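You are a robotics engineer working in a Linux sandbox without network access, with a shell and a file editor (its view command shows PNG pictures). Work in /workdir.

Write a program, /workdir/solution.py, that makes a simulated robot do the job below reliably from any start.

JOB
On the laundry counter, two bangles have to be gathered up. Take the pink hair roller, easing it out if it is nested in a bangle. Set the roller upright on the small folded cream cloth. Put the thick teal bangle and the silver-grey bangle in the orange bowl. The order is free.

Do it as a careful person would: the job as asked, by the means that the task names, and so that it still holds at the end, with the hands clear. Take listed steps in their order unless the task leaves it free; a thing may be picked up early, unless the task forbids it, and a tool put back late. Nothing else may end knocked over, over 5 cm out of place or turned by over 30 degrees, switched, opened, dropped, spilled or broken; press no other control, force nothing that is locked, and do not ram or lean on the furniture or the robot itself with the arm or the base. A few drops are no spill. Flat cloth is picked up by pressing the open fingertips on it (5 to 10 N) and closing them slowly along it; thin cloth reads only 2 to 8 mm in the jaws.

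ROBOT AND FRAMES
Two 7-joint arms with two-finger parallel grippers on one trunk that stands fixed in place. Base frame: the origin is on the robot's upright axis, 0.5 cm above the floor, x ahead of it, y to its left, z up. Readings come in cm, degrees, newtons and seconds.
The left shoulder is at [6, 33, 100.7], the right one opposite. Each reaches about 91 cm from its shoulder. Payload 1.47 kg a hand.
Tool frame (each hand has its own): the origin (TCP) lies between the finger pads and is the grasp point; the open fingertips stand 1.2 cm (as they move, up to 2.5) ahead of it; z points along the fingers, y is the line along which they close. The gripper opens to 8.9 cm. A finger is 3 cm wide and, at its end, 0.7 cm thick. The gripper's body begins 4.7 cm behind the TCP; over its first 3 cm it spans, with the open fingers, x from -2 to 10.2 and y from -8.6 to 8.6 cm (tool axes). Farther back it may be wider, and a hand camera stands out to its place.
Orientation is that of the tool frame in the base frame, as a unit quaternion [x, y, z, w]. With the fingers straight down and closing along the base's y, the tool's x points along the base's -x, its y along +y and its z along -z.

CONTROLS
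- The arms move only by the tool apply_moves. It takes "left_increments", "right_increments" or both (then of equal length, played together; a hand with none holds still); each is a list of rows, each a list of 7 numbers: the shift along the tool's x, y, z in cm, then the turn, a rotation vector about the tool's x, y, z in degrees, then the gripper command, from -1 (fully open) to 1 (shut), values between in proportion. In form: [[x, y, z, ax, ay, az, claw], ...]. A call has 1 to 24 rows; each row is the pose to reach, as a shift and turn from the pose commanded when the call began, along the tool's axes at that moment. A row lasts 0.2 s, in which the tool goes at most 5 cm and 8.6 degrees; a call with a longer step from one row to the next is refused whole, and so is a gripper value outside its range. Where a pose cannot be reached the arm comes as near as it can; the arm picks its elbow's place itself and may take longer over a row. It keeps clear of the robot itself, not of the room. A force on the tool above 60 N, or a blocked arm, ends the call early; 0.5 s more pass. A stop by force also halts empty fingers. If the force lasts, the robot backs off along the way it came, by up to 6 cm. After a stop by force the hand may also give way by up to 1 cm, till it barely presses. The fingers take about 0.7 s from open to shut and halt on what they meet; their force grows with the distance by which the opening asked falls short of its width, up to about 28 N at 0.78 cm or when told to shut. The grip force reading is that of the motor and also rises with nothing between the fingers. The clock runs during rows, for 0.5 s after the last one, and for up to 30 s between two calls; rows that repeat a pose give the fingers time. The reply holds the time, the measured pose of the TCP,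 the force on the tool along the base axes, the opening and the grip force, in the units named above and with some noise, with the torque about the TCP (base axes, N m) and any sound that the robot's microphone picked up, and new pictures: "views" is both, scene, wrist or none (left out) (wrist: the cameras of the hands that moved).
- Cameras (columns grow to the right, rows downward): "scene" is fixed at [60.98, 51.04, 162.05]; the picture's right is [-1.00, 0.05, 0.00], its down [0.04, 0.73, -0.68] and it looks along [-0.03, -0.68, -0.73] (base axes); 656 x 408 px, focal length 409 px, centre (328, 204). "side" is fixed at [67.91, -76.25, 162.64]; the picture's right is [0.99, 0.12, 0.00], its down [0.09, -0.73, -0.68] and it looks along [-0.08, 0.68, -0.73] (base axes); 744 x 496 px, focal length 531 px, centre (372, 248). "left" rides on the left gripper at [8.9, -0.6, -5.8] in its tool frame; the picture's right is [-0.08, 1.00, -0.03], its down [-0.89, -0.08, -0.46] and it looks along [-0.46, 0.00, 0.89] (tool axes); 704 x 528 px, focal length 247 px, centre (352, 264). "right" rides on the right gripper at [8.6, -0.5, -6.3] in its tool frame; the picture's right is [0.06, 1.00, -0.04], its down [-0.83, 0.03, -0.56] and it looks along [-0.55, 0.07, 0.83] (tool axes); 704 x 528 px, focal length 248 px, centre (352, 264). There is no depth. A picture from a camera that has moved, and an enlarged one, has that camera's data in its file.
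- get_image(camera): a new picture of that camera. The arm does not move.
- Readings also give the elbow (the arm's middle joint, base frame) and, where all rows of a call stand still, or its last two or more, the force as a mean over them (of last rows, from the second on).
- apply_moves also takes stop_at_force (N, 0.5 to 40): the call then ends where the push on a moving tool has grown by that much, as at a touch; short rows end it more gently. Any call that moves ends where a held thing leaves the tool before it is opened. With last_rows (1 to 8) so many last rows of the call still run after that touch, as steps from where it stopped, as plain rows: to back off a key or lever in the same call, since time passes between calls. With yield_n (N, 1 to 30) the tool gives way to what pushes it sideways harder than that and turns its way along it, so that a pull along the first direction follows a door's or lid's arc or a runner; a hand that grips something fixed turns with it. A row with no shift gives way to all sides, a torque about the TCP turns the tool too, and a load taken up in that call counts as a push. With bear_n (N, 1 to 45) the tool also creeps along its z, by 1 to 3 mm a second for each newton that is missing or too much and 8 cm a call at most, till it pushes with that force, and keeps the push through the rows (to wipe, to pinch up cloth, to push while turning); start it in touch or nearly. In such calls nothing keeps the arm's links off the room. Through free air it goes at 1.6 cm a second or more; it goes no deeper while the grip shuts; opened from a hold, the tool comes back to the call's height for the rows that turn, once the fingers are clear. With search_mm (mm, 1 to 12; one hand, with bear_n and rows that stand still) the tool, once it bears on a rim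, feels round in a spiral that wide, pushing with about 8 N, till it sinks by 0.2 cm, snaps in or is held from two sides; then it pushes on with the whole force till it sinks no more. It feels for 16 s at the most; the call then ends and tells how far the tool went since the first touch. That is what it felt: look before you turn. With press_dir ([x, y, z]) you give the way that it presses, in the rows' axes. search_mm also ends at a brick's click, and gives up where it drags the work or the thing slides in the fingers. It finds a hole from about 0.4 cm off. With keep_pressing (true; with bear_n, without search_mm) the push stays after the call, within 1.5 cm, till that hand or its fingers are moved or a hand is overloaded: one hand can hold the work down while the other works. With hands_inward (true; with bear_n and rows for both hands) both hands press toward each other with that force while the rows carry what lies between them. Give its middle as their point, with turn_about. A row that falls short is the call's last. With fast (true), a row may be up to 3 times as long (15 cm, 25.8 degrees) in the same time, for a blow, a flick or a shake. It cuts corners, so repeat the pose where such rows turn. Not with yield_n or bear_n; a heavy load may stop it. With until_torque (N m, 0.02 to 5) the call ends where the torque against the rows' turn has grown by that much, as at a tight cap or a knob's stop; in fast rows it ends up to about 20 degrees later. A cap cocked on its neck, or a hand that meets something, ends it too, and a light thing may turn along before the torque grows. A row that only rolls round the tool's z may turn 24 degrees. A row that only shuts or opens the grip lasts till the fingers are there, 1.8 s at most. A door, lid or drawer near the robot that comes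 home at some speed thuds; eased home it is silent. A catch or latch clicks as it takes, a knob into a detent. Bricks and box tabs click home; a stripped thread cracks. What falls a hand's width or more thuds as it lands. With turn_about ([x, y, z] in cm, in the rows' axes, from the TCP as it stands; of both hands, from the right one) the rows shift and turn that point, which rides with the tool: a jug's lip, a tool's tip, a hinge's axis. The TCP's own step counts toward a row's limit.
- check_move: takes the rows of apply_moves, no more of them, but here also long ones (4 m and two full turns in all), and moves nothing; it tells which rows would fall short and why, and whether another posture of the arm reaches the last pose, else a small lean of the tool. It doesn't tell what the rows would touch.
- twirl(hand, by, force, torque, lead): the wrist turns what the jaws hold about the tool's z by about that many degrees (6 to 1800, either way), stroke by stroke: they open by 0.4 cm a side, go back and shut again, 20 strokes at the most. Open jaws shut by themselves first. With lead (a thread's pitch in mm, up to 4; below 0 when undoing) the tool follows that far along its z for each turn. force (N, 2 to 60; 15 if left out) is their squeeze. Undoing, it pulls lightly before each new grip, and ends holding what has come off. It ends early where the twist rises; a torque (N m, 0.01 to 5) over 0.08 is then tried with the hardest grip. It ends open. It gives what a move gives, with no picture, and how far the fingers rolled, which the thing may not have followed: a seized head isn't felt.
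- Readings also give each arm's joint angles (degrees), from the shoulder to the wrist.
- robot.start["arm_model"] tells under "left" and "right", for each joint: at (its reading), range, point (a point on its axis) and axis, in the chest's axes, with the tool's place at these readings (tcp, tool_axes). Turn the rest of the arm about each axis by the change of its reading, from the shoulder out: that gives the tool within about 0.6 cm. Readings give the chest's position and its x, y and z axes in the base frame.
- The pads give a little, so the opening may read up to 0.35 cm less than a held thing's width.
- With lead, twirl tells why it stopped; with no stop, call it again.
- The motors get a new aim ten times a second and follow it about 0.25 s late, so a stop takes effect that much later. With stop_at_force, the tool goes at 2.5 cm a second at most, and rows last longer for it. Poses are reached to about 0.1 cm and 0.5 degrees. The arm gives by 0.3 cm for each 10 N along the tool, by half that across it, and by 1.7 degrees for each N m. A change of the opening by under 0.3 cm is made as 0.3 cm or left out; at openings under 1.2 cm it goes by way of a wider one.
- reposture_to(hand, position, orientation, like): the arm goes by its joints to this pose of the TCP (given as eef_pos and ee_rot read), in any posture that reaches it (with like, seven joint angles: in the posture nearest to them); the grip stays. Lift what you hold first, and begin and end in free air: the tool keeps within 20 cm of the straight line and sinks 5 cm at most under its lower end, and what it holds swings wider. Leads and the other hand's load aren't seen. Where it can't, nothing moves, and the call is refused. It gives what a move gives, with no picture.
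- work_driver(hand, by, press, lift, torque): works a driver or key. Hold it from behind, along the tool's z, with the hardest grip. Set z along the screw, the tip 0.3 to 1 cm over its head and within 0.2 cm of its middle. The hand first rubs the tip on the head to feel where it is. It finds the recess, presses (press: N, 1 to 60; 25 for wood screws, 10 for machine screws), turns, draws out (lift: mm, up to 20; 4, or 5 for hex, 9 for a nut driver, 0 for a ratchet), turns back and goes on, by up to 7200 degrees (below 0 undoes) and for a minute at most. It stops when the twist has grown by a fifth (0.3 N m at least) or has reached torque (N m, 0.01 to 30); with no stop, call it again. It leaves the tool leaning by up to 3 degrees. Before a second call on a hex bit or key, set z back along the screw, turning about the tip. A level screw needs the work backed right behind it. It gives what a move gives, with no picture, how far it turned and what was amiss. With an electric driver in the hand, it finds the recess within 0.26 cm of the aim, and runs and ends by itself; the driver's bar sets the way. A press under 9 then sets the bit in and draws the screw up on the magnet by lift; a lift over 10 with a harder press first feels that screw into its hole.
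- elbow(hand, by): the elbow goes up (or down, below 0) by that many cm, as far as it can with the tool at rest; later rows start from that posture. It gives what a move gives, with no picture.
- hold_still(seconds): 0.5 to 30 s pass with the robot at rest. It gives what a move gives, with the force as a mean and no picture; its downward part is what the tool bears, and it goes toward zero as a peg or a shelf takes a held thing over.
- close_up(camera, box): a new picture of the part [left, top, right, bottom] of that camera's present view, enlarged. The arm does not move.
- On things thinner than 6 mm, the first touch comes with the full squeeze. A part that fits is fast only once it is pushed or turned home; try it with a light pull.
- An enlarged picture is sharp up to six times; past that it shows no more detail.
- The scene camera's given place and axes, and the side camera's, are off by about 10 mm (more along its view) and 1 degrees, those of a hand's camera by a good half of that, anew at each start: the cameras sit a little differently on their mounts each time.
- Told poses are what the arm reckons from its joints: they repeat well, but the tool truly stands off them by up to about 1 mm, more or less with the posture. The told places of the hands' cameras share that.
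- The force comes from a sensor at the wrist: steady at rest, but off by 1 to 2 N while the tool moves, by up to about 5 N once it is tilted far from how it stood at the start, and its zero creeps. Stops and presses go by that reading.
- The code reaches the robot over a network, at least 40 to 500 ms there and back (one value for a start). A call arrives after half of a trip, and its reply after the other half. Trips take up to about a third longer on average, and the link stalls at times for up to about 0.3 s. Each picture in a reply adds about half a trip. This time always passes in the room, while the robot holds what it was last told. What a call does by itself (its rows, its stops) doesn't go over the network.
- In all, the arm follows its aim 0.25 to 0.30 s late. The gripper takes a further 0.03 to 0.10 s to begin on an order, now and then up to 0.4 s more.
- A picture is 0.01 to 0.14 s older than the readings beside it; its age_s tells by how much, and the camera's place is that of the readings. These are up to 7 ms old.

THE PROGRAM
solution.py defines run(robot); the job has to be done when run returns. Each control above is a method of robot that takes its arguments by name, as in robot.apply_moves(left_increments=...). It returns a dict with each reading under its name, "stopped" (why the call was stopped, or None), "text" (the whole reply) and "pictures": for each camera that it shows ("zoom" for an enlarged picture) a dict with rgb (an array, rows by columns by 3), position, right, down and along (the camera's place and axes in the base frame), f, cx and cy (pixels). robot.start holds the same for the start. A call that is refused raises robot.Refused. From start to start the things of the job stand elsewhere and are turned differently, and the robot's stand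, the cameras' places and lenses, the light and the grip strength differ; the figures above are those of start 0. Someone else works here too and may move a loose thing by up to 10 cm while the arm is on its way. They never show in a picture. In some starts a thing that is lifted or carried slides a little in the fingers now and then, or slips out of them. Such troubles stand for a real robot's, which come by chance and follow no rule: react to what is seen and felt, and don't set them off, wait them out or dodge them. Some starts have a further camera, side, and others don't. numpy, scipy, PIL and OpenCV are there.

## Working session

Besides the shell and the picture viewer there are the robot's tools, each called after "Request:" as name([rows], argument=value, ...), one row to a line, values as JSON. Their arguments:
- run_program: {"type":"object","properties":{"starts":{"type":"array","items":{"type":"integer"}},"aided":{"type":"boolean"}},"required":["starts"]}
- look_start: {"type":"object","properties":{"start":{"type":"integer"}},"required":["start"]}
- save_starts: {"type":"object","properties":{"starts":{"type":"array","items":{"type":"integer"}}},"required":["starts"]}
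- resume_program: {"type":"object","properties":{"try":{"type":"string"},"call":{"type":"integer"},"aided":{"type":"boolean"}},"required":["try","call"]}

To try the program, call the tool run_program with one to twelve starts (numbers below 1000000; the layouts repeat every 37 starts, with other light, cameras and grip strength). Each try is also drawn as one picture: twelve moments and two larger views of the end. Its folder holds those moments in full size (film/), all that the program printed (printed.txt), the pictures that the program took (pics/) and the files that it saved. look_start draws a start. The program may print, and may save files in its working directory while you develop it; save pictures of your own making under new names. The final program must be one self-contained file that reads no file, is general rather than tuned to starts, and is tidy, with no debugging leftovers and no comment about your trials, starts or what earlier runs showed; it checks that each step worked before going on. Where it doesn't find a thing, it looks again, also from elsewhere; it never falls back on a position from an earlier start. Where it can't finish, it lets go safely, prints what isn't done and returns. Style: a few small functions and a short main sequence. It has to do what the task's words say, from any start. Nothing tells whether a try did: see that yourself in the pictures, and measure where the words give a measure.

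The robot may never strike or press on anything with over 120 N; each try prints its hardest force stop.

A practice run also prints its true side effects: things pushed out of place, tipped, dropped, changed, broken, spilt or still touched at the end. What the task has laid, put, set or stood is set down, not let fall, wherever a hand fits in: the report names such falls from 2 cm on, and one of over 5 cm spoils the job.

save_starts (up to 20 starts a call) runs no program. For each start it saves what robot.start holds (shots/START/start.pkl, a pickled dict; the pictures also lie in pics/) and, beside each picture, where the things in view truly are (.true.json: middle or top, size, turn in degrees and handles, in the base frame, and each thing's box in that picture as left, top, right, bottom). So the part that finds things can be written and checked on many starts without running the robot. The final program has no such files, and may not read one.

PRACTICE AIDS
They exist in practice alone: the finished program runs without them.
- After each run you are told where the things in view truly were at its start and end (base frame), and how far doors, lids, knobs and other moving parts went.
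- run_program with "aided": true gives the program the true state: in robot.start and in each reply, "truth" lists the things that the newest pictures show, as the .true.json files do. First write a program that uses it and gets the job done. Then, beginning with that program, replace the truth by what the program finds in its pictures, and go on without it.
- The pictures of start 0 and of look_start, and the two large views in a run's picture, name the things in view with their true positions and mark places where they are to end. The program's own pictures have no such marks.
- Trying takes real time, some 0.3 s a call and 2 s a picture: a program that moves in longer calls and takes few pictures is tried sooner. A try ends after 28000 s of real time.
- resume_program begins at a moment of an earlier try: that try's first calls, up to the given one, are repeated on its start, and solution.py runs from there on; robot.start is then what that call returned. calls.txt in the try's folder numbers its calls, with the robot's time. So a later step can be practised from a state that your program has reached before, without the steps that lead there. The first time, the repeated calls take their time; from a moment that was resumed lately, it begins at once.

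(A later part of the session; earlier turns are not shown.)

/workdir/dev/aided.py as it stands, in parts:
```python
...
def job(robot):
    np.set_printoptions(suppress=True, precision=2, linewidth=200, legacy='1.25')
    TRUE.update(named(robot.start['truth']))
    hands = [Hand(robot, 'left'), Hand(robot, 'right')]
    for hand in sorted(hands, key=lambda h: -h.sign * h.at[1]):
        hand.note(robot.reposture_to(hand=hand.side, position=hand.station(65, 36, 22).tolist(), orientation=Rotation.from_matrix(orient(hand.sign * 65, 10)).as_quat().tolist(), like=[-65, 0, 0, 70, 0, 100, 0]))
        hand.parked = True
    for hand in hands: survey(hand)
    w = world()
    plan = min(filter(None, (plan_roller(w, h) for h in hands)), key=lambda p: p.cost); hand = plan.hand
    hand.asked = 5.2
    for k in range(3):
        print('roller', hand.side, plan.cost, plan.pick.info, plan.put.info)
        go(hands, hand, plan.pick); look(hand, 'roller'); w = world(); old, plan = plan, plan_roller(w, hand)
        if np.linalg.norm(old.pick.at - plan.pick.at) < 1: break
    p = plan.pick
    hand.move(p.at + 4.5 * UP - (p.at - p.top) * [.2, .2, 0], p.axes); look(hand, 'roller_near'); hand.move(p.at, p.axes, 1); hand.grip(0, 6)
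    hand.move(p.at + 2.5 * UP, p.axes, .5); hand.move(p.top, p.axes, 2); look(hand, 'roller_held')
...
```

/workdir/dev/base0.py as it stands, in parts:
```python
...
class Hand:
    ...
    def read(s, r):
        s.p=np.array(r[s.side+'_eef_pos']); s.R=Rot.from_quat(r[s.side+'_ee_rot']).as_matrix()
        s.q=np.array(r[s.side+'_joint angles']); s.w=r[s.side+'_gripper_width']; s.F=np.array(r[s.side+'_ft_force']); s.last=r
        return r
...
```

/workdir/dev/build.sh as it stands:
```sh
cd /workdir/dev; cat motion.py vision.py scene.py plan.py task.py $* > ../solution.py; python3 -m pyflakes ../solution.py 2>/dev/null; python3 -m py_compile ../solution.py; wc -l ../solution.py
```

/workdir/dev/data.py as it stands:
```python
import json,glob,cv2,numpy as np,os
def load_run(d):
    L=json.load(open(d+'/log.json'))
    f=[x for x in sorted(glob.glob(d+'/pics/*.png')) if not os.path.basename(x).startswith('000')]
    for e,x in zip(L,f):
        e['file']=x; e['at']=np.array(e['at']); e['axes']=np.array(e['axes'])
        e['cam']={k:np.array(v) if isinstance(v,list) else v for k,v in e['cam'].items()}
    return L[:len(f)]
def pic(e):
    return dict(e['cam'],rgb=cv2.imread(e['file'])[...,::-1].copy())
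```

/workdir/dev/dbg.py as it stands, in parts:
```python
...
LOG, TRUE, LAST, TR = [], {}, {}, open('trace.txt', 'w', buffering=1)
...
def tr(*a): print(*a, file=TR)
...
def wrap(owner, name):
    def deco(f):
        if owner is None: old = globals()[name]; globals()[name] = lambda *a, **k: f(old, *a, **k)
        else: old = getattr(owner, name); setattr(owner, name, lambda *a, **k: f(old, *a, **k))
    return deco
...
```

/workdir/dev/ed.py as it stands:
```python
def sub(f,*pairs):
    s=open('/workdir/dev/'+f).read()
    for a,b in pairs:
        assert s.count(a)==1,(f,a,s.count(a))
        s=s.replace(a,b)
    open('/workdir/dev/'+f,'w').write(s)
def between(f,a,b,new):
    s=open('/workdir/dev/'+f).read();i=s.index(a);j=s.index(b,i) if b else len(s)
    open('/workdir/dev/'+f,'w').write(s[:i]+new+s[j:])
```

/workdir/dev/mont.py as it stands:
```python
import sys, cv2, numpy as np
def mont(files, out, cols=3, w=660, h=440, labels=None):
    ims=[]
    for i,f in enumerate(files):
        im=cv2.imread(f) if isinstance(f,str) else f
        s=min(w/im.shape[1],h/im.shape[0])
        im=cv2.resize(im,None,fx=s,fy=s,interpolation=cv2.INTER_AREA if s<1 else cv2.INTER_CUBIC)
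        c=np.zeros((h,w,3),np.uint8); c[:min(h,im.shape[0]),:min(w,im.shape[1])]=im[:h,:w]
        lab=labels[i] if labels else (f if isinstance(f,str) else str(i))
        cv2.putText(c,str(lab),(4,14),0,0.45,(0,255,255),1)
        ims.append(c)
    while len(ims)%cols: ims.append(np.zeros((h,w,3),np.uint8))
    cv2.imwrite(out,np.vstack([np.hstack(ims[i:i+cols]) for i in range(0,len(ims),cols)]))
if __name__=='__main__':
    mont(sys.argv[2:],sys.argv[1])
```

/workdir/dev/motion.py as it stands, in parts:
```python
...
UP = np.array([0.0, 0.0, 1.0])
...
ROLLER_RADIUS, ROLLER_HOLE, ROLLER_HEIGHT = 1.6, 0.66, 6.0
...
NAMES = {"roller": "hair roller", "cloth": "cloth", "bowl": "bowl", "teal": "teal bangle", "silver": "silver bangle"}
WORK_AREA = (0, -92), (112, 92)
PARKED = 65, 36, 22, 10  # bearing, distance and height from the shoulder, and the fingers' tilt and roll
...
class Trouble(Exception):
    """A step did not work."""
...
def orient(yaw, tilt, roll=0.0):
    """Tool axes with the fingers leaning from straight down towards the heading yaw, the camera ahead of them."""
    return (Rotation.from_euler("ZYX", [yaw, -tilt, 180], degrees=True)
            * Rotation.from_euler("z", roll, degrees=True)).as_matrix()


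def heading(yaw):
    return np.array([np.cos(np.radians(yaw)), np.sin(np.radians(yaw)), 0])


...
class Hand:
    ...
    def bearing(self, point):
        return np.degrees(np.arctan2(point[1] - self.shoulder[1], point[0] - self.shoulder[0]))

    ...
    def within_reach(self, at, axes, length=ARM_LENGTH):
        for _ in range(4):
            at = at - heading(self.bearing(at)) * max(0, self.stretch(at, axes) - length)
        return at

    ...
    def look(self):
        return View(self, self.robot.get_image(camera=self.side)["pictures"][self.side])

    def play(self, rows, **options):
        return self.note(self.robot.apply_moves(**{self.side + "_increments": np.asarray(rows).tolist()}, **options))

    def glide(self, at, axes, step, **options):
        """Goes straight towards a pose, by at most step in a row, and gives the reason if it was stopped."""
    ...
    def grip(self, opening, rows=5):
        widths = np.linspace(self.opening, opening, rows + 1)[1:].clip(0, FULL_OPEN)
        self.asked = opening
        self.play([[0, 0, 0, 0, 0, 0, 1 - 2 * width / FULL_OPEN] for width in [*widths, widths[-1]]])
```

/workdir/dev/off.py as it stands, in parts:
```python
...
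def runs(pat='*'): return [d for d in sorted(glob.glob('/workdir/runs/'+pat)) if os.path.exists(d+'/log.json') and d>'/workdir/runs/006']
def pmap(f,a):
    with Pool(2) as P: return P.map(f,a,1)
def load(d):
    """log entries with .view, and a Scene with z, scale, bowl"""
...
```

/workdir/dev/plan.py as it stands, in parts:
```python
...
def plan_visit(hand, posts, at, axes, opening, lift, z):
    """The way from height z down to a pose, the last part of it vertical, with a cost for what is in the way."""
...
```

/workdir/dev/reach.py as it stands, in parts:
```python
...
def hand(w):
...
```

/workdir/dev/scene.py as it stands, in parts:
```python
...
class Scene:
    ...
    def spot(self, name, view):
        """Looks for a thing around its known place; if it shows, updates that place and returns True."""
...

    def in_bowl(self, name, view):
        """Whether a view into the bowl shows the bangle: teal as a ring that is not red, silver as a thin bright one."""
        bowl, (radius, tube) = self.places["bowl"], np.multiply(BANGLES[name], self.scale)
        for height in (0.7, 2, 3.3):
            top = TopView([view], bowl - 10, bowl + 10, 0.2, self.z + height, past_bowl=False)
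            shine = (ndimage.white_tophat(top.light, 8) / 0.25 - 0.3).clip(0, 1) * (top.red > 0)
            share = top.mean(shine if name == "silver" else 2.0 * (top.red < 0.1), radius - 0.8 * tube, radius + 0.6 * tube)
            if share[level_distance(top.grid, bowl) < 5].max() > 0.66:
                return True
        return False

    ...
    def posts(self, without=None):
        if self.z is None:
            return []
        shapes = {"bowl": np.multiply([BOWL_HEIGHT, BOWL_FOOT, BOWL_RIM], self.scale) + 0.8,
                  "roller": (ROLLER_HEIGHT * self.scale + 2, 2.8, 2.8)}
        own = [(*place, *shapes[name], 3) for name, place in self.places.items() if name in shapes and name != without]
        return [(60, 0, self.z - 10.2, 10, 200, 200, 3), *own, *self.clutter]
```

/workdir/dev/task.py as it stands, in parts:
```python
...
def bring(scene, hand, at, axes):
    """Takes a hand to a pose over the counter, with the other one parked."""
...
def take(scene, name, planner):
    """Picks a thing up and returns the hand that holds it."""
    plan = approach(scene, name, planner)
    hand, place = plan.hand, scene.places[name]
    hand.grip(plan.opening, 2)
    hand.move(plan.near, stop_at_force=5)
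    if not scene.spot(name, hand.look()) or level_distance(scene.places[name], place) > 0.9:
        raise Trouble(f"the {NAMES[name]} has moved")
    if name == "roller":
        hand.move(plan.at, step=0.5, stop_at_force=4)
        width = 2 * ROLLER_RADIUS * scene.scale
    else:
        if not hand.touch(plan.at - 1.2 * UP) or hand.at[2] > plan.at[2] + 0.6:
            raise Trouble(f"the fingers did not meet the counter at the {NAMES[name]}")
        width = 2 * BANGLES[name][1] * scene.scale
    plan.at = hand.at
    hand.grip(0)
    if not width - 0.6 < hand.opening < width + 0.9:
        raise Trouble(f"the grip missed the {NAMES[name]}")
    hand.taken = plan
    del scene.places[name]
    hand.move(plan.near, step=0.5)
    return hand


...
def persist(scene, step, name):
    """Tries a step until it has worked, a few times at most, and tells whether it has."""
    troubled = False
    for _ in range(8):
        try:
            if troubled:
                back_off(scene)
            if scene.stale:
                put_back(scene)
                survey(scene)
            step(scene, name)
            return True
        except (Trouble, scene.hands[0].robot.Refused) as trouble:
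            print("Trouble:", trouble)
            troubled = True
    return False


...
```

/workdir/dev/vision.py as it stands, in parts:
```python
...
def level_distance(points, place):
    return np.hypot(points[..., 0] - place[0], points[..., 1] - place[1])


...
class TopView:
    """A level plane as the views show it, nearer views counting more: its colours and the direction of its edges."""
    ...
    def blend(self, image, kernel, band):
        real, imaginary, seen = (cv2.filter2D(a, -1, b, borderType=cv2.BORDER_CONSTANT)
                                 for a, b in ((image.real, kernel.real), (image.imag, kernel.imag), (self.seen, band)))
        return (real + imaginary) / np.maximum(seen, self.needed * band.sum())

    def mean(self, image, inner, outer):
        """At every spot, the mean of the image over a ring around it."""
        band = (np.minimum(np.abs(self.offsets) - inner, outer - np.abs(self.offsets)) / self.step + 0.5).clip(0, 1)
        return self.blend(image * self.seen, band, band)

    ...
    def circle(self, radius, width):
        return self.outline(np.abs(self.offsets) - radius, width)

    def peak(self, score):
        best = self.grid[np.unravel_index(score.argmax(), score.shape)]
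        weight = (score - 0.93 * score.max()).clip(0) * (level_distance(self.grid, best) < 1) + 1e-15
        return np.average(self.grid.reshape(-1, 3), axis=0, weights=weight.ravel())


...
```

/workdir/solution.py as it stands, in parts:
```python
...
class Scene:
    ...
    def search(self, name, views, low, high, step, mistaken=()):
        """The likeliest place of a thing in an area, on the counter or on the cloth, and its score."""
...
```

```bash
cd /workdir/dev; cat > t.py <<'E'
from off import *
D=pickle.load(open('/tmp/roller.pkl','rb'));R=[]
for n,k,t,s,c,_ in D:
    if k in('roller','take/approach','overlook'):
        d=level_distance(t['grid'],c);m=(d>.9*s)&(d<1.4*s);R.append([np.median(t['red'][m]),np.median(t['blue'][m])])
print(np.percentile(R,[0,10,50,90,100],axis=0).T)
E
python3 t.py
cat > drop.py <<'E'


# ---- dev-only: lets things fall on purpose, to exercise the recovery
DROPPED = set()
@wrap(None, 'travel')
def _(old, scene, hand, at, axes):
    if hand.taken:
        n = 'roller' if len(hand.taken.load) > 20 else 'teal' if hand.taken.opening > 2 + 1.2 * scene.scale else 'silver'
        if n not in DROPPED and n in DROP:
            DROPPED.add(n); rng = np.random.default_rng(int(abs(scene.z) * 1e4) + len(DROPPED)); f = rng.uniform(.3, .7)
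            if n == 'roller':
                old(scene, hand, hand.at + f * (at - hand.at), hand.axes)
                R = Rotation.from_rotvec(heading(hand.bearing(hand.at) + rng.uniform(-60, 240)) * TIP, degrees=True).as_matrix()
                hand.glide(hand.within_reach(hand.at - 2.5 * UP * (TIP > 0), R @ hand.axes), R @ hand.axes, 2)
            else:
                p = hand.at + f * (at - hand.at); old(scene, hand, hand.within_reach(np.r_[p[:2], at[2]], axes), axes)
            tr('  TROUBLE dropping', n)
            hand.play([[0, 0, 0, 0, 0, 0, -.4]] * 5); hand.play([[0, 0, -4, 0, 0, 0, -.4]]); hand.grip(0)
            raise Trouble('test drop')
    old(scene, hand, at, axes)
E
echo "DROP, TIP = ('roller','teal','silver'), 36" > cfg.py
python3 - <<'E'
from ed import *
sub('task.py',("""    if not scene.spot(name, hand.look()) or level_distance(scene.places[name], place) > 0.9:
        raise Trouble(f"the {NAMES[name]} has moved")
""","""    view, known = hand.look(), dict(scene.places)
    scene.spot("bowl", view)
    if not scene.spot(name, view) or scene.shift_since(known) > 0.9:
        raise Trouble(f"the {NAMES[name]} or the bowl has moved")
"""),("hand, place = plan.hand, scene.places[name]","hand = plan.hand"),("range(8)","range(ATTEMPTS)"))
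sub('motion.py',("WORK_AREA =","ATTEMPTS = 8\nWORK_AREA ="))
sub('scene.py',('''    def in_bowl(''','''    def shift_since(self, known):
        return max(level_distance(self.places[name], known[name]) for name in known)

    def in_bowl('''))
E
cat >> cfg.py <<'E'
@wrap(None, 'persist')
def _(old, scene, step, name):
    global ATTEMPTS
    ATTEMPTS = 3 if name == 'roller' else 8
    if name == 'roller' and 'silver' in DROPPED: return True
    r = old(scene, step, name)
    if name == 'roller' and TRUE['roller']['centre'][2] > 50:
        c = np.r_[TRUE['roller']['centre'][:2], scene.z]; h = min(scene.hands, key=lambda h: level_distance(c, h.shoulder)); tr(TRUE['roller'])
        p = plan_visit(h, scene.posts(), c + 3 * UP - 2 * heading(h.bearing(c)), orient(h.bearing(c), 50), 4.8, 2.5, scene.rim + 6)
        bring(scene, h, p.top, p.axes); h.look(); LOG[-1]['tag'] = 'fallen'; scene.stale = False
    return r
E
sh build.sh dbg.py drop.py cfg.py
```

```text
[[0.03 0.03 0.05 0.07 0.07]
 [0.07 0.09 0.11 0.12 0.13]]
981 ../solution.py
```

Request:
run_program(starts=[2019,2023,2024,2025,2027,2028], aided=true)

```text
start 2019: the program ran to its end; ended at 798 s after 350 calls; force stops 0; side effects: roller tipped; jewellery on the floor; picture: runs/011_start2019/film.png
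truly, at the start (base frame, cm): hair roller middle [73.4, -14.0, 84.0], turned -172.0 degrees; polishing cloth middle [56.5, 28.9, 81.8], turned -112.0 degrees; bangle middle [73.4, -14.0, 81.9], turned -172.0 degrees; drip bowl middle [76.9, 4.2, 85.4], turned 155.0 degrees; bangle middle [57.4, 3.1, 81.7], turned 106.0 degrees
truly, at the end (base frame, cm): 
truly, parts that move: hand steamer steam switch slides from 0 (shut) to 13 (open) mm: 0 at the start, 0 to 0 on the way, 0 at the end; stain spray trigger turns from 0 (shut) to 20 (open) degrees: -0 at the start, -0 to -0 on the way, -0 at the end
Trouble: test drop
Trouble: the hair roller has not been found
Trouble: the hair roller has not been found
Trouble: test drop
Trouble: the teal bangle does not show in the bowl
Trouble: the teal bangle does not show in the bowl
Trouble: the teal bangle does not show in the bowl
Trouble: the teal bangle does not show in the bowl
Trouble: the teal bangle does not show in the bowl
Trouble: the teal bangle does not show in the bowl
Trouble: the teal bangle does not show in the bowl
Trouble: test drop
Trouble: the silver bangle does not show in the bowl
The hair roller is in its place.
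The teal bangle is NOT in its place.
The silver bangle is in its place.

start 2023: the program ran to its end; ended at 605 s after 252 calls; force stops 0; side effects: none; picture: runs/011_start2023/film.png
truly, at the start (base frame, cm): hair roller middle [59.5, -26.2, 87.2], turned -159.0 degrees; polishing cloth middle [72.6, 11.5, 84.9], turned -59.0 degrees; bangle middle [59.5, -26.2, 85.0], turned -159.0 degrees; drip bowl middle [85.2, -30.6, 88.7], turned -93.0 degrees; bangle middle [77.0, -46.4, 84.8], turned 65.0 degrees
truly, at the end (base frame, cm): hair roller middle [72.3, 11.5, 88.4], turned -136.0 degrees; polishing cloth middle [72.6, 11.5, 84.9], turned -59.0 degrees; bangle middle [85.9, -29.1, 85.4], turned 66.0 degrees; drip bowl middle [85.2, -30.5, 88.7], turned -93.0 degrees; bangle middle [84.6, -28.6, 86.5], turned 40.0 degrees
truly, parts that move: tumble dryer water tank slides from 0 (shut) to 193 (open) mm: 0 at the start, 0 to 0 on the way, 0 at the end; hand steamer steam switch slides from 0 (shut) to 14 (open) mm: 0 at the start, 0 to 0 on the way, 0 at the end; stain spray trigger turns from 0 (shut) to 20 (open) degrees: -0 at the start, -0 to -0 on the way, -0 at the end
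Trouble: test drop
Trouble: the hair roller has not been found
Trouble: test drop
Trouble: the teal bangle does not show in the bowl
Trouble: the fingers did not meet the counter at the teal bangle
Trouble: the silver bangle does not show in the bowl
Trouble: test drop
Trouble: the silver bangle does not show in the bowl
The hair roller is in its place.
The teal bangle is in its place.
The silver bangle is in its place.

start 2024: the program ran to its end; ended at 496 s after 212 calls; force stops 0; side effects: none; picture: runs/011_start2024/film.png
truly, at the start (base frame, cm): hair roller middle [63.2, 14.8, 87.3], turned -143.0 degrees; polishing cloth middle [89.2, 10.5, 85.0], turned -10.0 degrees; bangle middle [63.2, 14.8, 85.1], turned -143.0 degrees; drip bowl middle [80.2, -19.5, 88.8], turned -106.0 degrees; bangle middle [65.0, -11.6, 84.9], turned 34.0 degrees
truly, at the end (base frame, cm): hair roller middle [88.6, 10.5, 88.4], turned 121.0 degrees; polishing cloth middle [89.2, 10.5, 85.0], turned -10.0 degrees; bangle middle [79.4, -18.9, 85.5], turned 82.0 degrees; drip bowl middle [80.2, -19.5, 88.8], turned -106.0 degrees; bangle middle [81.0, -17.2, 86.3], turned 47.0 degrees
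truly, parts that move: hand steamer steam switch slides from 0 (shut) to 13 (open) mm: 0 at the start, 0 to 0 on the way, 0 at the end; stain spray trigger turns from 0 (shut) to 20 (open) degrees: -0 at the start, -0 to -0 on the way, -0 at the end
Trouble: test drop
Trouble: the hair roller has not been found
Trouble: test drop
Trouble: the teal bangle does not show in the bowl
Trouble: test drop
Trouble: the silver bangle does not show in the bowl
The hair roller is in its place.
The teal bangle is in its place.
The silver bangle is in its place.

start 2025: the program ran to its end; ended at 548 s after 200 calls; force stops 0; side effects: roller tipped; picture: runs/011_start2025/film.png
truly, at the start (base frame, cm): hair roller middle [50.8, 17.6, 87.1], turned 152.0 degrees; polishing cloth middle [67.9, 27.5, 84.8], turned -117.0 degrees; bangle middle [50.8, 17.6, 84.9], turned 152.0 degrees; drip bowl middle [78.8, 10.3, 88.5], turned -84.0 degrees; bangle middle [70.1, -24.9, 84.7], turned -81.0 degrees
truly, at the end (base frame, cm): hair roller middle [56.8, 18.7, 85.7], turned -132.0 degrees; polishing cloth middle [67.9, 27.2, 84.8], turned -117.0 degrees; bangle middle [79.6, 11.8, 85.3], turned 150.0 degrees; drip bowl middle [78.8, 10.3, 88.5], turned -84.0 degrees; bangle middle [77.8, 9.1, 85.9], turned -98.0 degrees
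Trouble: test drop
Trouble: the hair roller has not been found
Trouble: the hair roller has not been found
Trouble: test drop
Trouble: the teal bangle does not show in the bowl
Trouble: test drop
Trouble: the silver bangle does not show in the bowl
Trouble: the fingers did not meet the counter at the silver bangle
The hair roller is in its place.
The teal bangle is in its place.
The silver bangle is in its place.

start 2027: the program ran to its end; ended at 472 s after 192 calls; force stops 0; side effects: roller tipped; picture: runs/011_start2027/film.png
truly, at the start (base frame, cm): hair roller middle [53.3, -26.7, 95.8], turned 112.0 degrees; polishing cloth middle [60.4, -12.1, 93.3], turned 54.0 degrees; bangle middle [53.5, -26.6, 93.4], turned 91.0 degrees; drip bowl middle [86.5, -30.5, 97.4], turned -105.0 degrees; bangle middle [55.0, -40.8, 93.2], turned 35.0 degrees
truly, at the end (base frame, cm): hair roller middle [56.7, -20.1, 94.9], turned 151.0 degrees; polishing cloth middle [60.2, -11.8, 93.3], turned 55.0 degrees; bangle middle [88.1, -28.8, 93.8], turned -16.0 degrees; drip bowl middle [86.7, -30.3, 97.4], turned -106.0 degrees; bangle middle [85.7, -31.0, 94.5], turned 113.0 degrees
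truly, parts that move: tumble dryer water tank slides from 0 (shut) to 209 (open) mm: 0 at the start, 0 to 0 on the way, 0 at the end; tumble dryer program dial turns from 0 (shut) to 315 (open) degrees: -0 at the start, -0 to -0 on the way, -0 at the end; stain spray trigger turns from 0 (shut) to 20 (open) degrees: -0 at the start, -0 to -0 on the way, -0 at the end
Trouble: test drop
Trouble: the hair roller has not been found
Trouble: the hair roller has not been found
Trouble: test drop
Trouble: the teal bangle does not show in the bowl
Trouble: test drop
Trouble: the silver bangle does not show in the bowl
The hair roller is in its place.
The teal bangle is in its place.
The silver bangle is in its place.

start 2028: the program ran to its end; ended at 495 s after 198 calls; force stops 0; side effects: roller tipped; picture: runs/011_start2028/film.png
truly, at the start (base frame, cm): hair roller middle [68.1, -4.3, 85.5], turned 104.0 degrees; polishing cloth middle [75.4, 16.1, 83.2], turned -134.0 degrees; bangle middle [68.1, -4.3, 83.3], turned 104.0 degrees; drip bowl middle [84.0, -30.7, 86.9], turned -5.0 degrees; bangle middle [83.5, -13.6, 83.1], turned 1.0 degrees
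truly, at the end (base frame, cm): hair roller middle [71.5, 1.5, 84.2], turned 36.0 degrees; polishing cloth middle [75.4, 16.1, 83.2], turned -134.0 degrees; bangle middle [83.6, -29.4, 83.7], turned -82.0 degrees; drip bowl middle [84.0, -30.7, 86.9], turned -5.0 degrees; bangle middle [83.6, -29.4, 84.8], turned 176.0 degrees
truly, parts that move: hand steamer steam switch slides from 0 (shut) to 13 (open) mm: 0 at the start, 0 to 0 on the way, 0 at the end
Trouble: test drop
Trouble: the hair roller has not been found
Trouble: the hair roller has not been found
Trouble: test drop
Trouble: the teal bangle does not show in the bowl
Trouble: test drop
Trouble: the silver bangle does not show in the bowl
The hair roller is in its place.
The teal bangle is in its place.
The silver bangle is in its place.
```

```bash
cd /workdir/dev; python3 - <<'E'
from data import *
from mont import mont
import re
F=[];N=[]
for d in sorted(glob.glob('/workdir/runs/011*')):
    e=[e for e in load_run(d) if e['tag']=='fallen'][0];F.append(e['file']);N.append(d[-4:])
    print(d[-4:]);T=open(d+'/trace.txt').read().split('\n')
    for i,l in enumerate(T):
        if 'dropping' in l: print('  drop',l.split()[-1],'at',re.search(r'\[.*?\]',[x for x in T[:i] if ' w ' in x][-1])[0],[re.search(r'-> (\[.*?\] tilt \d+)',x)[1] for x in T[i:i+22] if 'moved '+l.split()[-1] in x][:3])
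        if 'did not meet' in l: print('\n'.join('     '+x.strip()[:120] for x in T[i-3:i+1]))
mont(F,'m1.jpg',3,560,420,N)
E
grep -E "search silver|in_bowl silver|TROUBLE" ../runs/011_start2023/trace.txt | cut -c1-120
```

```text
2019
  drop roller at [57.55 11.2  87.24] ['[59.1 12.  82.7] tilt 90']
  drop teal at [74.38 -8.02 95.96] ['[ 57.1 -54.5   3. ] tilt 77']
  drop silver at [70.48  2.12 95.85] []
2023
  drop roller at [65.55 -7.71 90.33] ['[63.3 -9.8 87.2] tilt 0']
  drop teal at [ 74.08 -30.57  99.54] ['[ 74.8 -43.   85.6] tilt 11']
     search bowl 1 take [ 85.18 -30.65  84.33] score 1 err [-0.02 -0.05]
     search teal 1 take [ 74.65 -42.94  84.33] score 0.93 err [-0.15  0.06]
     r t 335.2 take/touch [ 74.01 -45.72  87.95] w 3.4 F [3.4, 1.0, 0.3] q [ 15  35 -25 103  61  10 -50] stopped in row 15 (r
     TROUBLE the fingers did not meet the counter at the teal bangle
  drop silver at [ 79.78 -38.73 100.  ] ['[ 77.7 -38.1  84.8] tilt 0']
2024
  drop roller at [79.91 12.   90.7 ] ['[78.7  9.7 87.3] tilt 0']
  drop teal at [71.99 -5.33 99.81] []
  drop silver at [ 68.39 -19.43  99.66] ['[ 74.8 -31.9  84.9] tilt 0']
2025
  drop roller at [60.12 23.17 90.5 ] ['[56.8 18.7 85.7] tilt 90']
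  drop teal at [63.9  15.81 99.19] ['[65.1 23.2 86. ] tilt 180']
  drop silver at [71.99 -8.78 99.43] []
     l t 488.6 take [ 61.2  -28.68  89.55] w 3.0 F [-0.1, 0.3, 0.7] q [ 53  56  -9  61  20  24 -17]
     search silver 1 take [ 63.69 -27.35  84.1 ] score 0.99 err [-6.41 -2.45]
     l t 492.0 take/touch [ 61.21 -28.66  88.81] w 3.0 F [0.0, 0.2, 0.8] q [ 53  57  -8  61  20  23 -17] stopped in row 8 (le
     TROUBLE the fingers did not meet the counter at the silver bangle
2027
  drop roller at [ 55.9  -20.97  99.1 ] ['[ 55.7 -21.2  96.1] tilt 40', '[ 56.2 -20.3  94.9] tilt 78']
  drop teal at [ 62.71 -25.2  109.85] ['[65.4 -9.9 94.6] tilt 180']
  drop silver at [ 73.46 -32.03 109.74] ['[ 70.6 -17.8  93.2] tilt 180']
2028
  drop roller at [70.14  2.48 88.35] ['[71.5  1.5 84.2] tilt 90']
  drop teal at [ 76.22 -20.58  97.51] ['[ 72.3 -28.8  83.3] tilt 0']
  drop silver at [ 82.06 -19.95  97.38] ['[ 74.2 -24.   83.1] tilt 0']
  search silver 12 survey [ 77.19 -46.61  84.19] score 0.63 err [ 0.19 -0.21]
  TROUBLE dropping roller
  TROUBLE test drop
  TROUBLE the hair roller has not been found
  search silver 12 survey [ 77.19 -46.66  84.21] score 0.55 err [ 0.19 -0.26]
  TROUBLE dropping teal
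  TROUBLE test drop
  TROUBLE the teal bangle does not show in the bowl
  search silver 12 survey [109.8   36.32  84.33] score 0.38 err [32.7  82.82]
  TROUBLE the fingers did not meet the counter at the teal bangle
  in_bowl silver False
  TROUBLE the silver bangle does not show in the bowl
  search silver 12 survey [ 77.89 -46.68  84.3 ] score 0.60 err [-0.01 -0.38]
  search silver 1 take/approach [ 77.89 -46.49  84.3 ] score 0.96 err [-0.01 -0.19]
  search silver 1 take [ 77.81 -46.44  84.3 ] score 0.91 err [-0.09 -0.14]
  TROUBLE dropping silver
  TROUBLE test drop
  in_bowl silver False
  TROUBLE the silver bangle does not show in the bowl
  search silver 12 survey [ 77.63 -38.72  84.29] score 0.69 err [-0.07 -0.62]
  search silver 1 take/approach [ 77.4  -38.34  84.29] score 0.80 err [-0.3  -0.24]
  search silver 1 take/approach [ 77.42 -38.41  84.29] score 0.81 err [-0.28 -0.31]
  search silver 1 take [ 77.34 -38.27  84.29] score 0.78 err [-0.36 -0.17]
  in_bowl silver True
```

View /workdir/dev/m1.jpg

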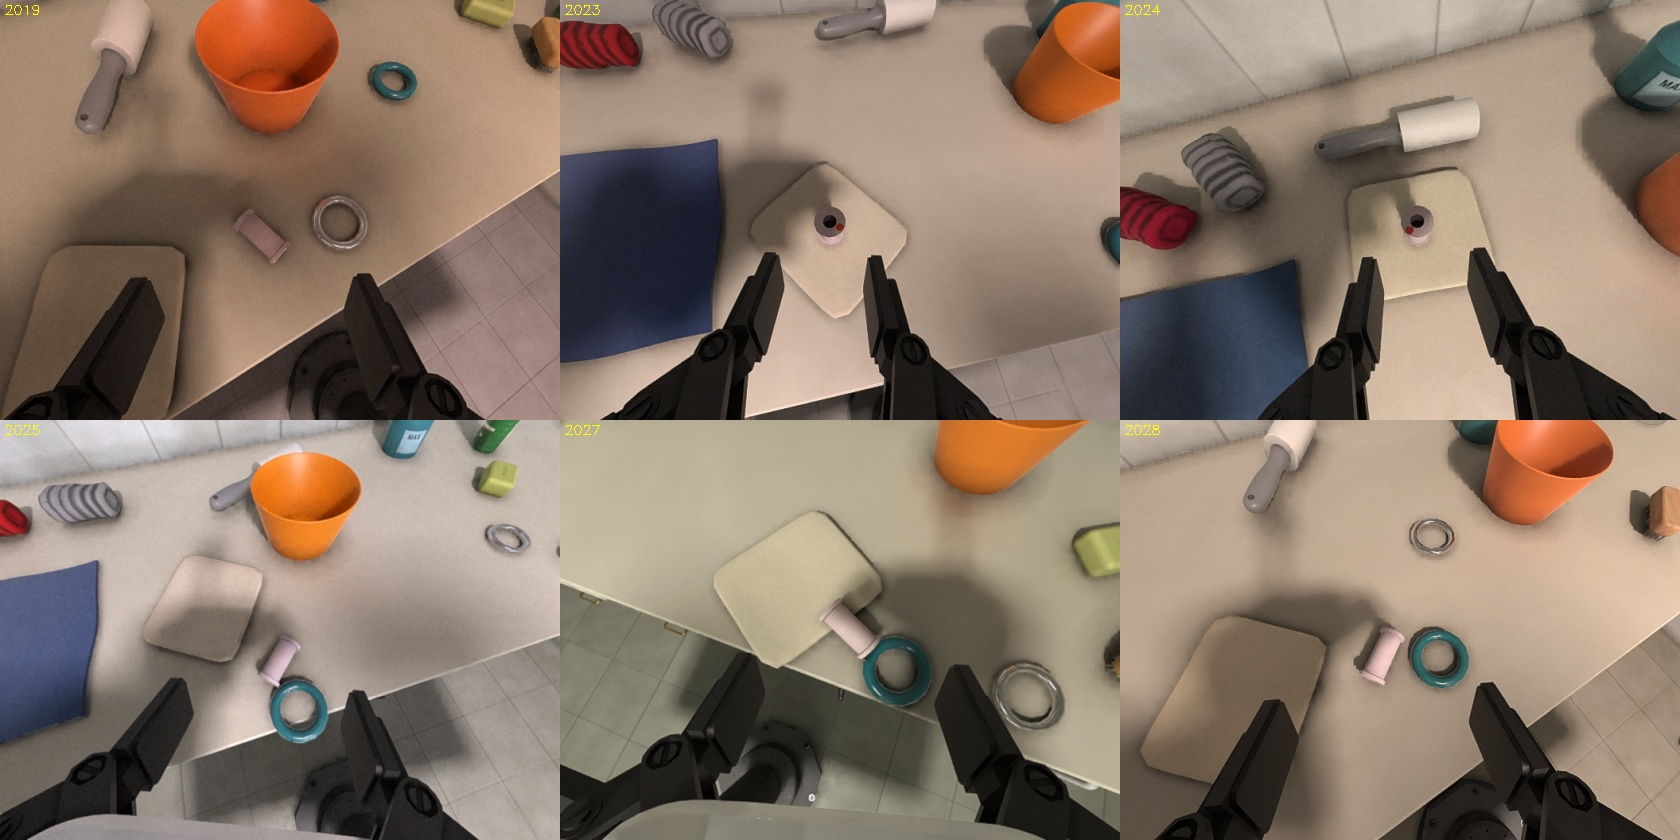

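```bash
cd /workdir/dev; grep -n -B9 -A16 "did not meet" ../runs/011_start2025/trace.txt | cut -c1-170; python3 - <<'E'
from data import *
from mont import mont
L=load_run('/workdir/runs/011_start2025');E=[e for e in L if e['tag'] in('take','take/approach') and 'silver' in e['uses']][2:5]
print(E[0]['truth'].keys(), [ (k,t['centre']) for k,t in E[0]['truth'].items() if np.hypot(t['centre'][0]-62,t['centre'][1]+27)<30])
mont([e['file'] for e in E],'m1.jpg',3,560,420,['a','b','c'])
E
```

```text
179-  learn 22.3s [(67, -56, 30), (87, 86, 30), (97, -38, 30), (98, -18, 30), (64, -35, 4), (70, -57, 4), (69, -73, 4), (84, -31, 4), (87, 78, 4), (91, 65, 4), (96, -37, 
180-    r t 473.2 take/approach/travel [ 21.2  -65.42 122.77] w 8.88 F [0.2, -0.1, -0.3] q [ -1 -35 -36  98 -26 102  25]  
181-    l t 479.7 take/approach/travel [ 59.23 -25.5   98.71] w 8.88 F [0.0, 0.3, 0.7] q [ 55  41 -11  73  20  28 -17]  
182-  search silver 1 take/approach [ 63.67 -27.35  84.1 ] score 0.90 err [-6.43 -2.45]
183-  plan silver left cost 0.9 tilt 40 turn -4 roll -0 [ 61.22 -28.65  86.99]
184-    l t 483.8 take/grip [ 59.13 -25.55  98.6 ] w 3.0 F [0.0, 0.0, 0.8] q [ 55  41 -11  73  20  27 -17]  
185-    l t 488.6 take [ 61.2  -28.68  89.55] w 3.0 F [-0.1, 0.3, 0.7] q [ 53  56  -9  61  20  24 -17]  
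186-  search silver 1 take [ 63.69 -27.35  84.1 ] score 0.99 err [-6.41 -2.45]
187-    l t 492.0 take/touch [ 61.21 -28.66  88.81] w 3.0 F [0.0, 0.2, 0.8] q [ 53  57  -8  61  20  23 -17] stopped in row 8 (left hand): the force on the tool changed by
188:  TROUBLE the fingers did not meet the counter at the silver bangle
189-    l t 493.9 back_off [ 61.2  -28.68  91.36] w 3.0 F [0.1, 0.3, 0.8] q [ 53  55  -9  61  19  26 -16]  
190-    l t 496.0 back_off [ 58.89 -25.68 101.76] w 3.0 F [-0.1, 0.3, 0.9] q [ 55  40 -11  70  17  31 -15]  
191-    l t 502.7 take/approach/travel [ 62.52 -22.76  98.89] w 3.0 F [-0.1, 0.0, 0.5] q [ 57  42 -18  72  15  28  -2]  
192-  search silver 1 take/approach [ 63.61 -27.39  84.1 ] score 0.86 err [-6.49 -2.49]
193-  plan silver left cost 0.9 tilt 40 turn 4 roll -0 [ 65.01 -25.    86.99]
194-    l t 505.4 take/grip [ 62.5  -22.77  98.84] w 3.0 F [0.1, 0.1, 0.6] q [ 57  42 -18  72  15  28  -2]  
195-    l t 510.3 take [ 65.01 -25.04  89.39] w 3.0 F [-0.1, 0.1, 1.0] q [ 54  57 -15  61  15  23  -2]  
196-  search silver 1 take [ 63.42 -27.37  84.1 ] score 0.89 err [-6.68 -2.47]
197-    l t 515.8 take/touch [ 65.   -25.06  87.16] w 3.0 F [0.0, 0.0, 1.6] q [ 54  59 -14  62  16  21  -2] stopped in row 19 (left hand): the force on the tool changed b
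198-    l t 518.8 take/grip [ 65.01 -25.03  87.19] w 0.96 F [0.1, 0.1, 0.8] q [ 54  59 -14  62  16  21  -2]  
199-    l t 520.7 take [ 64.99 -25.03  89.45] w 0.96 F [-0.2, 0.1, 0.6] q [ 54  57 -14  62  15  23  -2]  
200-    l t 528.3 approach/travel [77.2  11.59 99.22] w 0.96 F [0.0, 0.2, 0.5] q [ 29  38 -18  70  15  48 -23]  
201-  search bowl 1 approach [78.85 10.23 84.1 ] score 1 err [ 0.05 -0.07]
202-  search bowl 1 approach [78.85 10.23 84.1 ] score 1 err [ 0.05 -0.07]
203-  plan bowl left cost 0.9 tilt 26 turn -0 roll 15 [79.49 10.55 88.36]
204-    l t 533.4 set_down [78.85 10.75 91.39] w 0.96 F [0.1, -0.2, 0.7] q [ 27  46 -16  71  16  40 -24]  
dict_keys(['roller', 'cloth', 'teal', 'bowl', 'silver', 'cleaner bottle', 'flannel', 'thick bleach bottle', 'stain brush', 'sponge', 'laundry pod tub', 'lint roller', 'pair of sports socks', 'hand steamer', 'stain powder tub', 'bar of laundry soap']) [('silver', [70.1, -24.9, 84.7]), ('stain brush', [63.9, -34.9, 85.8]), ('bar of laundry soap', [84.0, -31.5, 85.6])]
```

View /workdir/dev/m1.jpg

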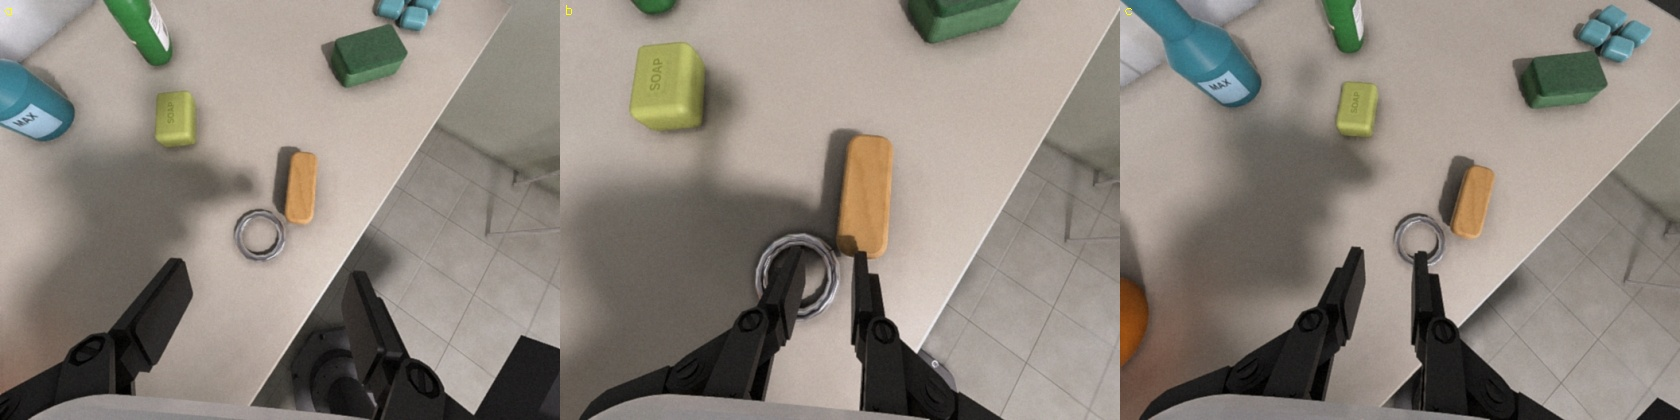

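```bash
cd /workdir/dev; cat > mk_roller.py <<'E'
from off import *
def job(d):
    L,view,S=load(d);s=S.scale;out=[];n=12 if L[11]['tag']=='survey' else 10;ns=0
    for i,e in enumerate(L):
        if 'roller' not in e['truth']: continue
        T=e['truth']['roller'];c=np.array(T['centre']);u=e.get('uses',[]);z=S.z+(1.2*s if T['foot_top_z'][0]>S.z+.6 else 0)
        if e['tag']=='survey' and u:
            ns+=1
            if ns>3: continue
            vs=[view(x) for x in L[i-n+1:i+1]];a=(*WORK_AREA,.25);k='survey'
        elif (e['tag'] in ('fallen',) or 'roller' in u) and level_distance(c,e['at'])<30: vs=[view(e)];a=(c-17,c+17,.125);k=e['tag']
        else: continue
        tops=[TopView(vs,*a,z+h*s) for h in (6,1.6)]
        for top in tops:
            for a in ('light','red','blue','seen','grid'): setattr(top,a,getattr(top,a).astype(np.float32))
            for a in ('slopes','edges'): setattr(top,a,getattr(top,a).astype(np.complex64))
        f='/tmp/rol_%s_%d.pkl'%(d[14:],i);pickle.dump((d[14:]+':%d'%i,k+('_gone' if c[2]<50 else '_lying' if T['tilt']>45 else ''),[t.__dict__ for t in tops],s,c),open(f,'wb'))
pmap(job,runs('008*')+runs('009*200[0-3]')+runs('01[01]*'))
E
rm -f /tmp/cloth.pkl /tmp/roller.pkl; python3 mk_roller.py; du -ch /tmp/rol_* | tail -1
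cat > t.py <<'E'
from off import *
def pinkness(top):
    red,blue=(cv2.GaussianBlur(a,(0,0),.15/top.step) for a in (top.red,top.blue))
    return (1.7-np.hypot(red-.06,blue-.11)/.075).clip(0,1)
def rs(top,scale):
    radius = np.abs(top.offsets) / scale + 1e-9
    band = np.exp(-((radius - ROLLER_HOLE) / 0.15) ** 2)
    hole = top.blend(top.slopes, band * top.offsets / scale / radius, band)
    pink = top.mean(pinkness(top), 0.8 * scale, 1.4 * scale)
    dot = cv2.dilate(top.mean(top.red, -1, 0.35) - top.mean(top.red, 0.6, 1), np.uint8(np.abs(radius - 1.18) < 0.2))
    b=(0.4 * top.circle(ROLLER_RADIUS * scale, 0.2) + 0.5 * hole) * (0.3 + 1.75 * pink).clip(0,1)
    return b*(1.2+dot.clip(0,.3)),b*1.2,pink
def fs(top,scale):
    p=pinkness(top)
    return (top.mean(p,-1,1.2*scale)*2*(top.mean(p,-1,3.3*scale)-2*top.mean(p,4.2*scale,5.5*scale))).clip(0)
def job(f):
    n,k,t,s,c=pickle.load(open(f,'rb'));tops=[TopView.__new__(TopView) for _ in t]
    for a,b in zip(tops,t): a.__dict__=b
    top=tops[0];D=level_distance(top.grid,c);ok=level_distance(top.grid,(0,0))>40
    a,b,p=rs(top,s);g=fs(tops[1],s);j=(a*(D<.6)).argmax()
    return n,k,[a[D<.6].max(),b[D<.6].max(),p.flat[j],a[ok&(D>1.5)].max(),g[D<3].max(),g[ok&(D>5)].max(),*(top.peak(g*(D<3))-c)[:2]]
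R=pmap(job,sorted(glob.glob('/tmp/rol_*')))
print('stand, nodot, pink, rival, fallen, rival, err')
for k in sorted({r[1] for r in R}):
    E=np.array([r[2] for r in R if r[1]==k]);print(k,len(E));print(np.percentile(E,[0,50,100],axis=0))
E
python3 t.py
```

```text
1.9G	total
stand, nodot, pink, rival, fallen, rival, err
fallen 2
[[ 1.08  0.86  0.79  0.3   0.5   0.02 -0.55 -0.33]
 [ 1.1   0.88  0.81  0.31  0.56  0.03 -0.52  0.01]
 [ 1.12  0.9   0.83  0.31  0.61  0.03 -0.49  0.34]]
fallen_lying 4
[[ 0.17  0.17  0.46  0.4   0.85  0.07  0.09 -0.29]
 [ 0.27  0.26  0.54  0.48  0.91  0.13  0.14 -0.08]
 [ 0.42  0.4   0.66  0.59  1.02  0.38  0.2   0.16]]
overlook 42
[[ 0.68  0.55  0.83  0.28  0.5   0.   -1.51 -1.75]
 [ 0.85  0.68  0.85  0.41  0.68  0.05 -0.02  0.05]
 [ 1.12  0.9   0.88  0.54  0.99  0.61  1.85  1.6 ]]
survey 32
[[ 0.7   0.56  0.82  0.31  0.24  0.05 -0.98 -1.39]
 [ 1.05  0.84  0.84  0.45  0.56  0.13 -0.03  0.08]
 [ 1.19  0.95  0.87  0.64  0.91  0.49  1.5   1.16]]
survey_gone 2
[[ 0.06  0.06  0.1   0.44  0.    0.04 10.57 16.77]
 [ 0.12  0.12  0.16  0.45  0.    0.04 10.57 16.77]
 [ 0.18  0.17  0.23  0.45  0.    0.04 10.57 16.77]]
survey_lying 8
[[-0.06 -0.05  0.    0.27  0.59  0.08 -0.14 -0.12]
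 [ 0.02  0.02  0.78  0.42  0.89  0.14 -0.06  0.02]
 [ 0.15  0.15  0.97  0.71  1.07  0.28  0.01  0.35]]
take 31
[[ 0.8   0.71  0.81  0.25  0.43  0.01 -2.63 -1.86]
 [ 0.98  0.8   0.97  0.53  0.78  0.08 -1.22  0.25]
 [ 1.19  0.97  1.    0.71  1.15  1.24  0.8   1.93]]
take/approach 32
[[ 1.05  0.84  0.8   0.34  0.    0.01 -1.54 -1.22]
 [ 1.22  0.97  0.85  0.51  0.32  0.1   0.1   0.17]
 [ 1.24  1.    0.86  0.6   0.44  0.92  1.21  1.28]]
```

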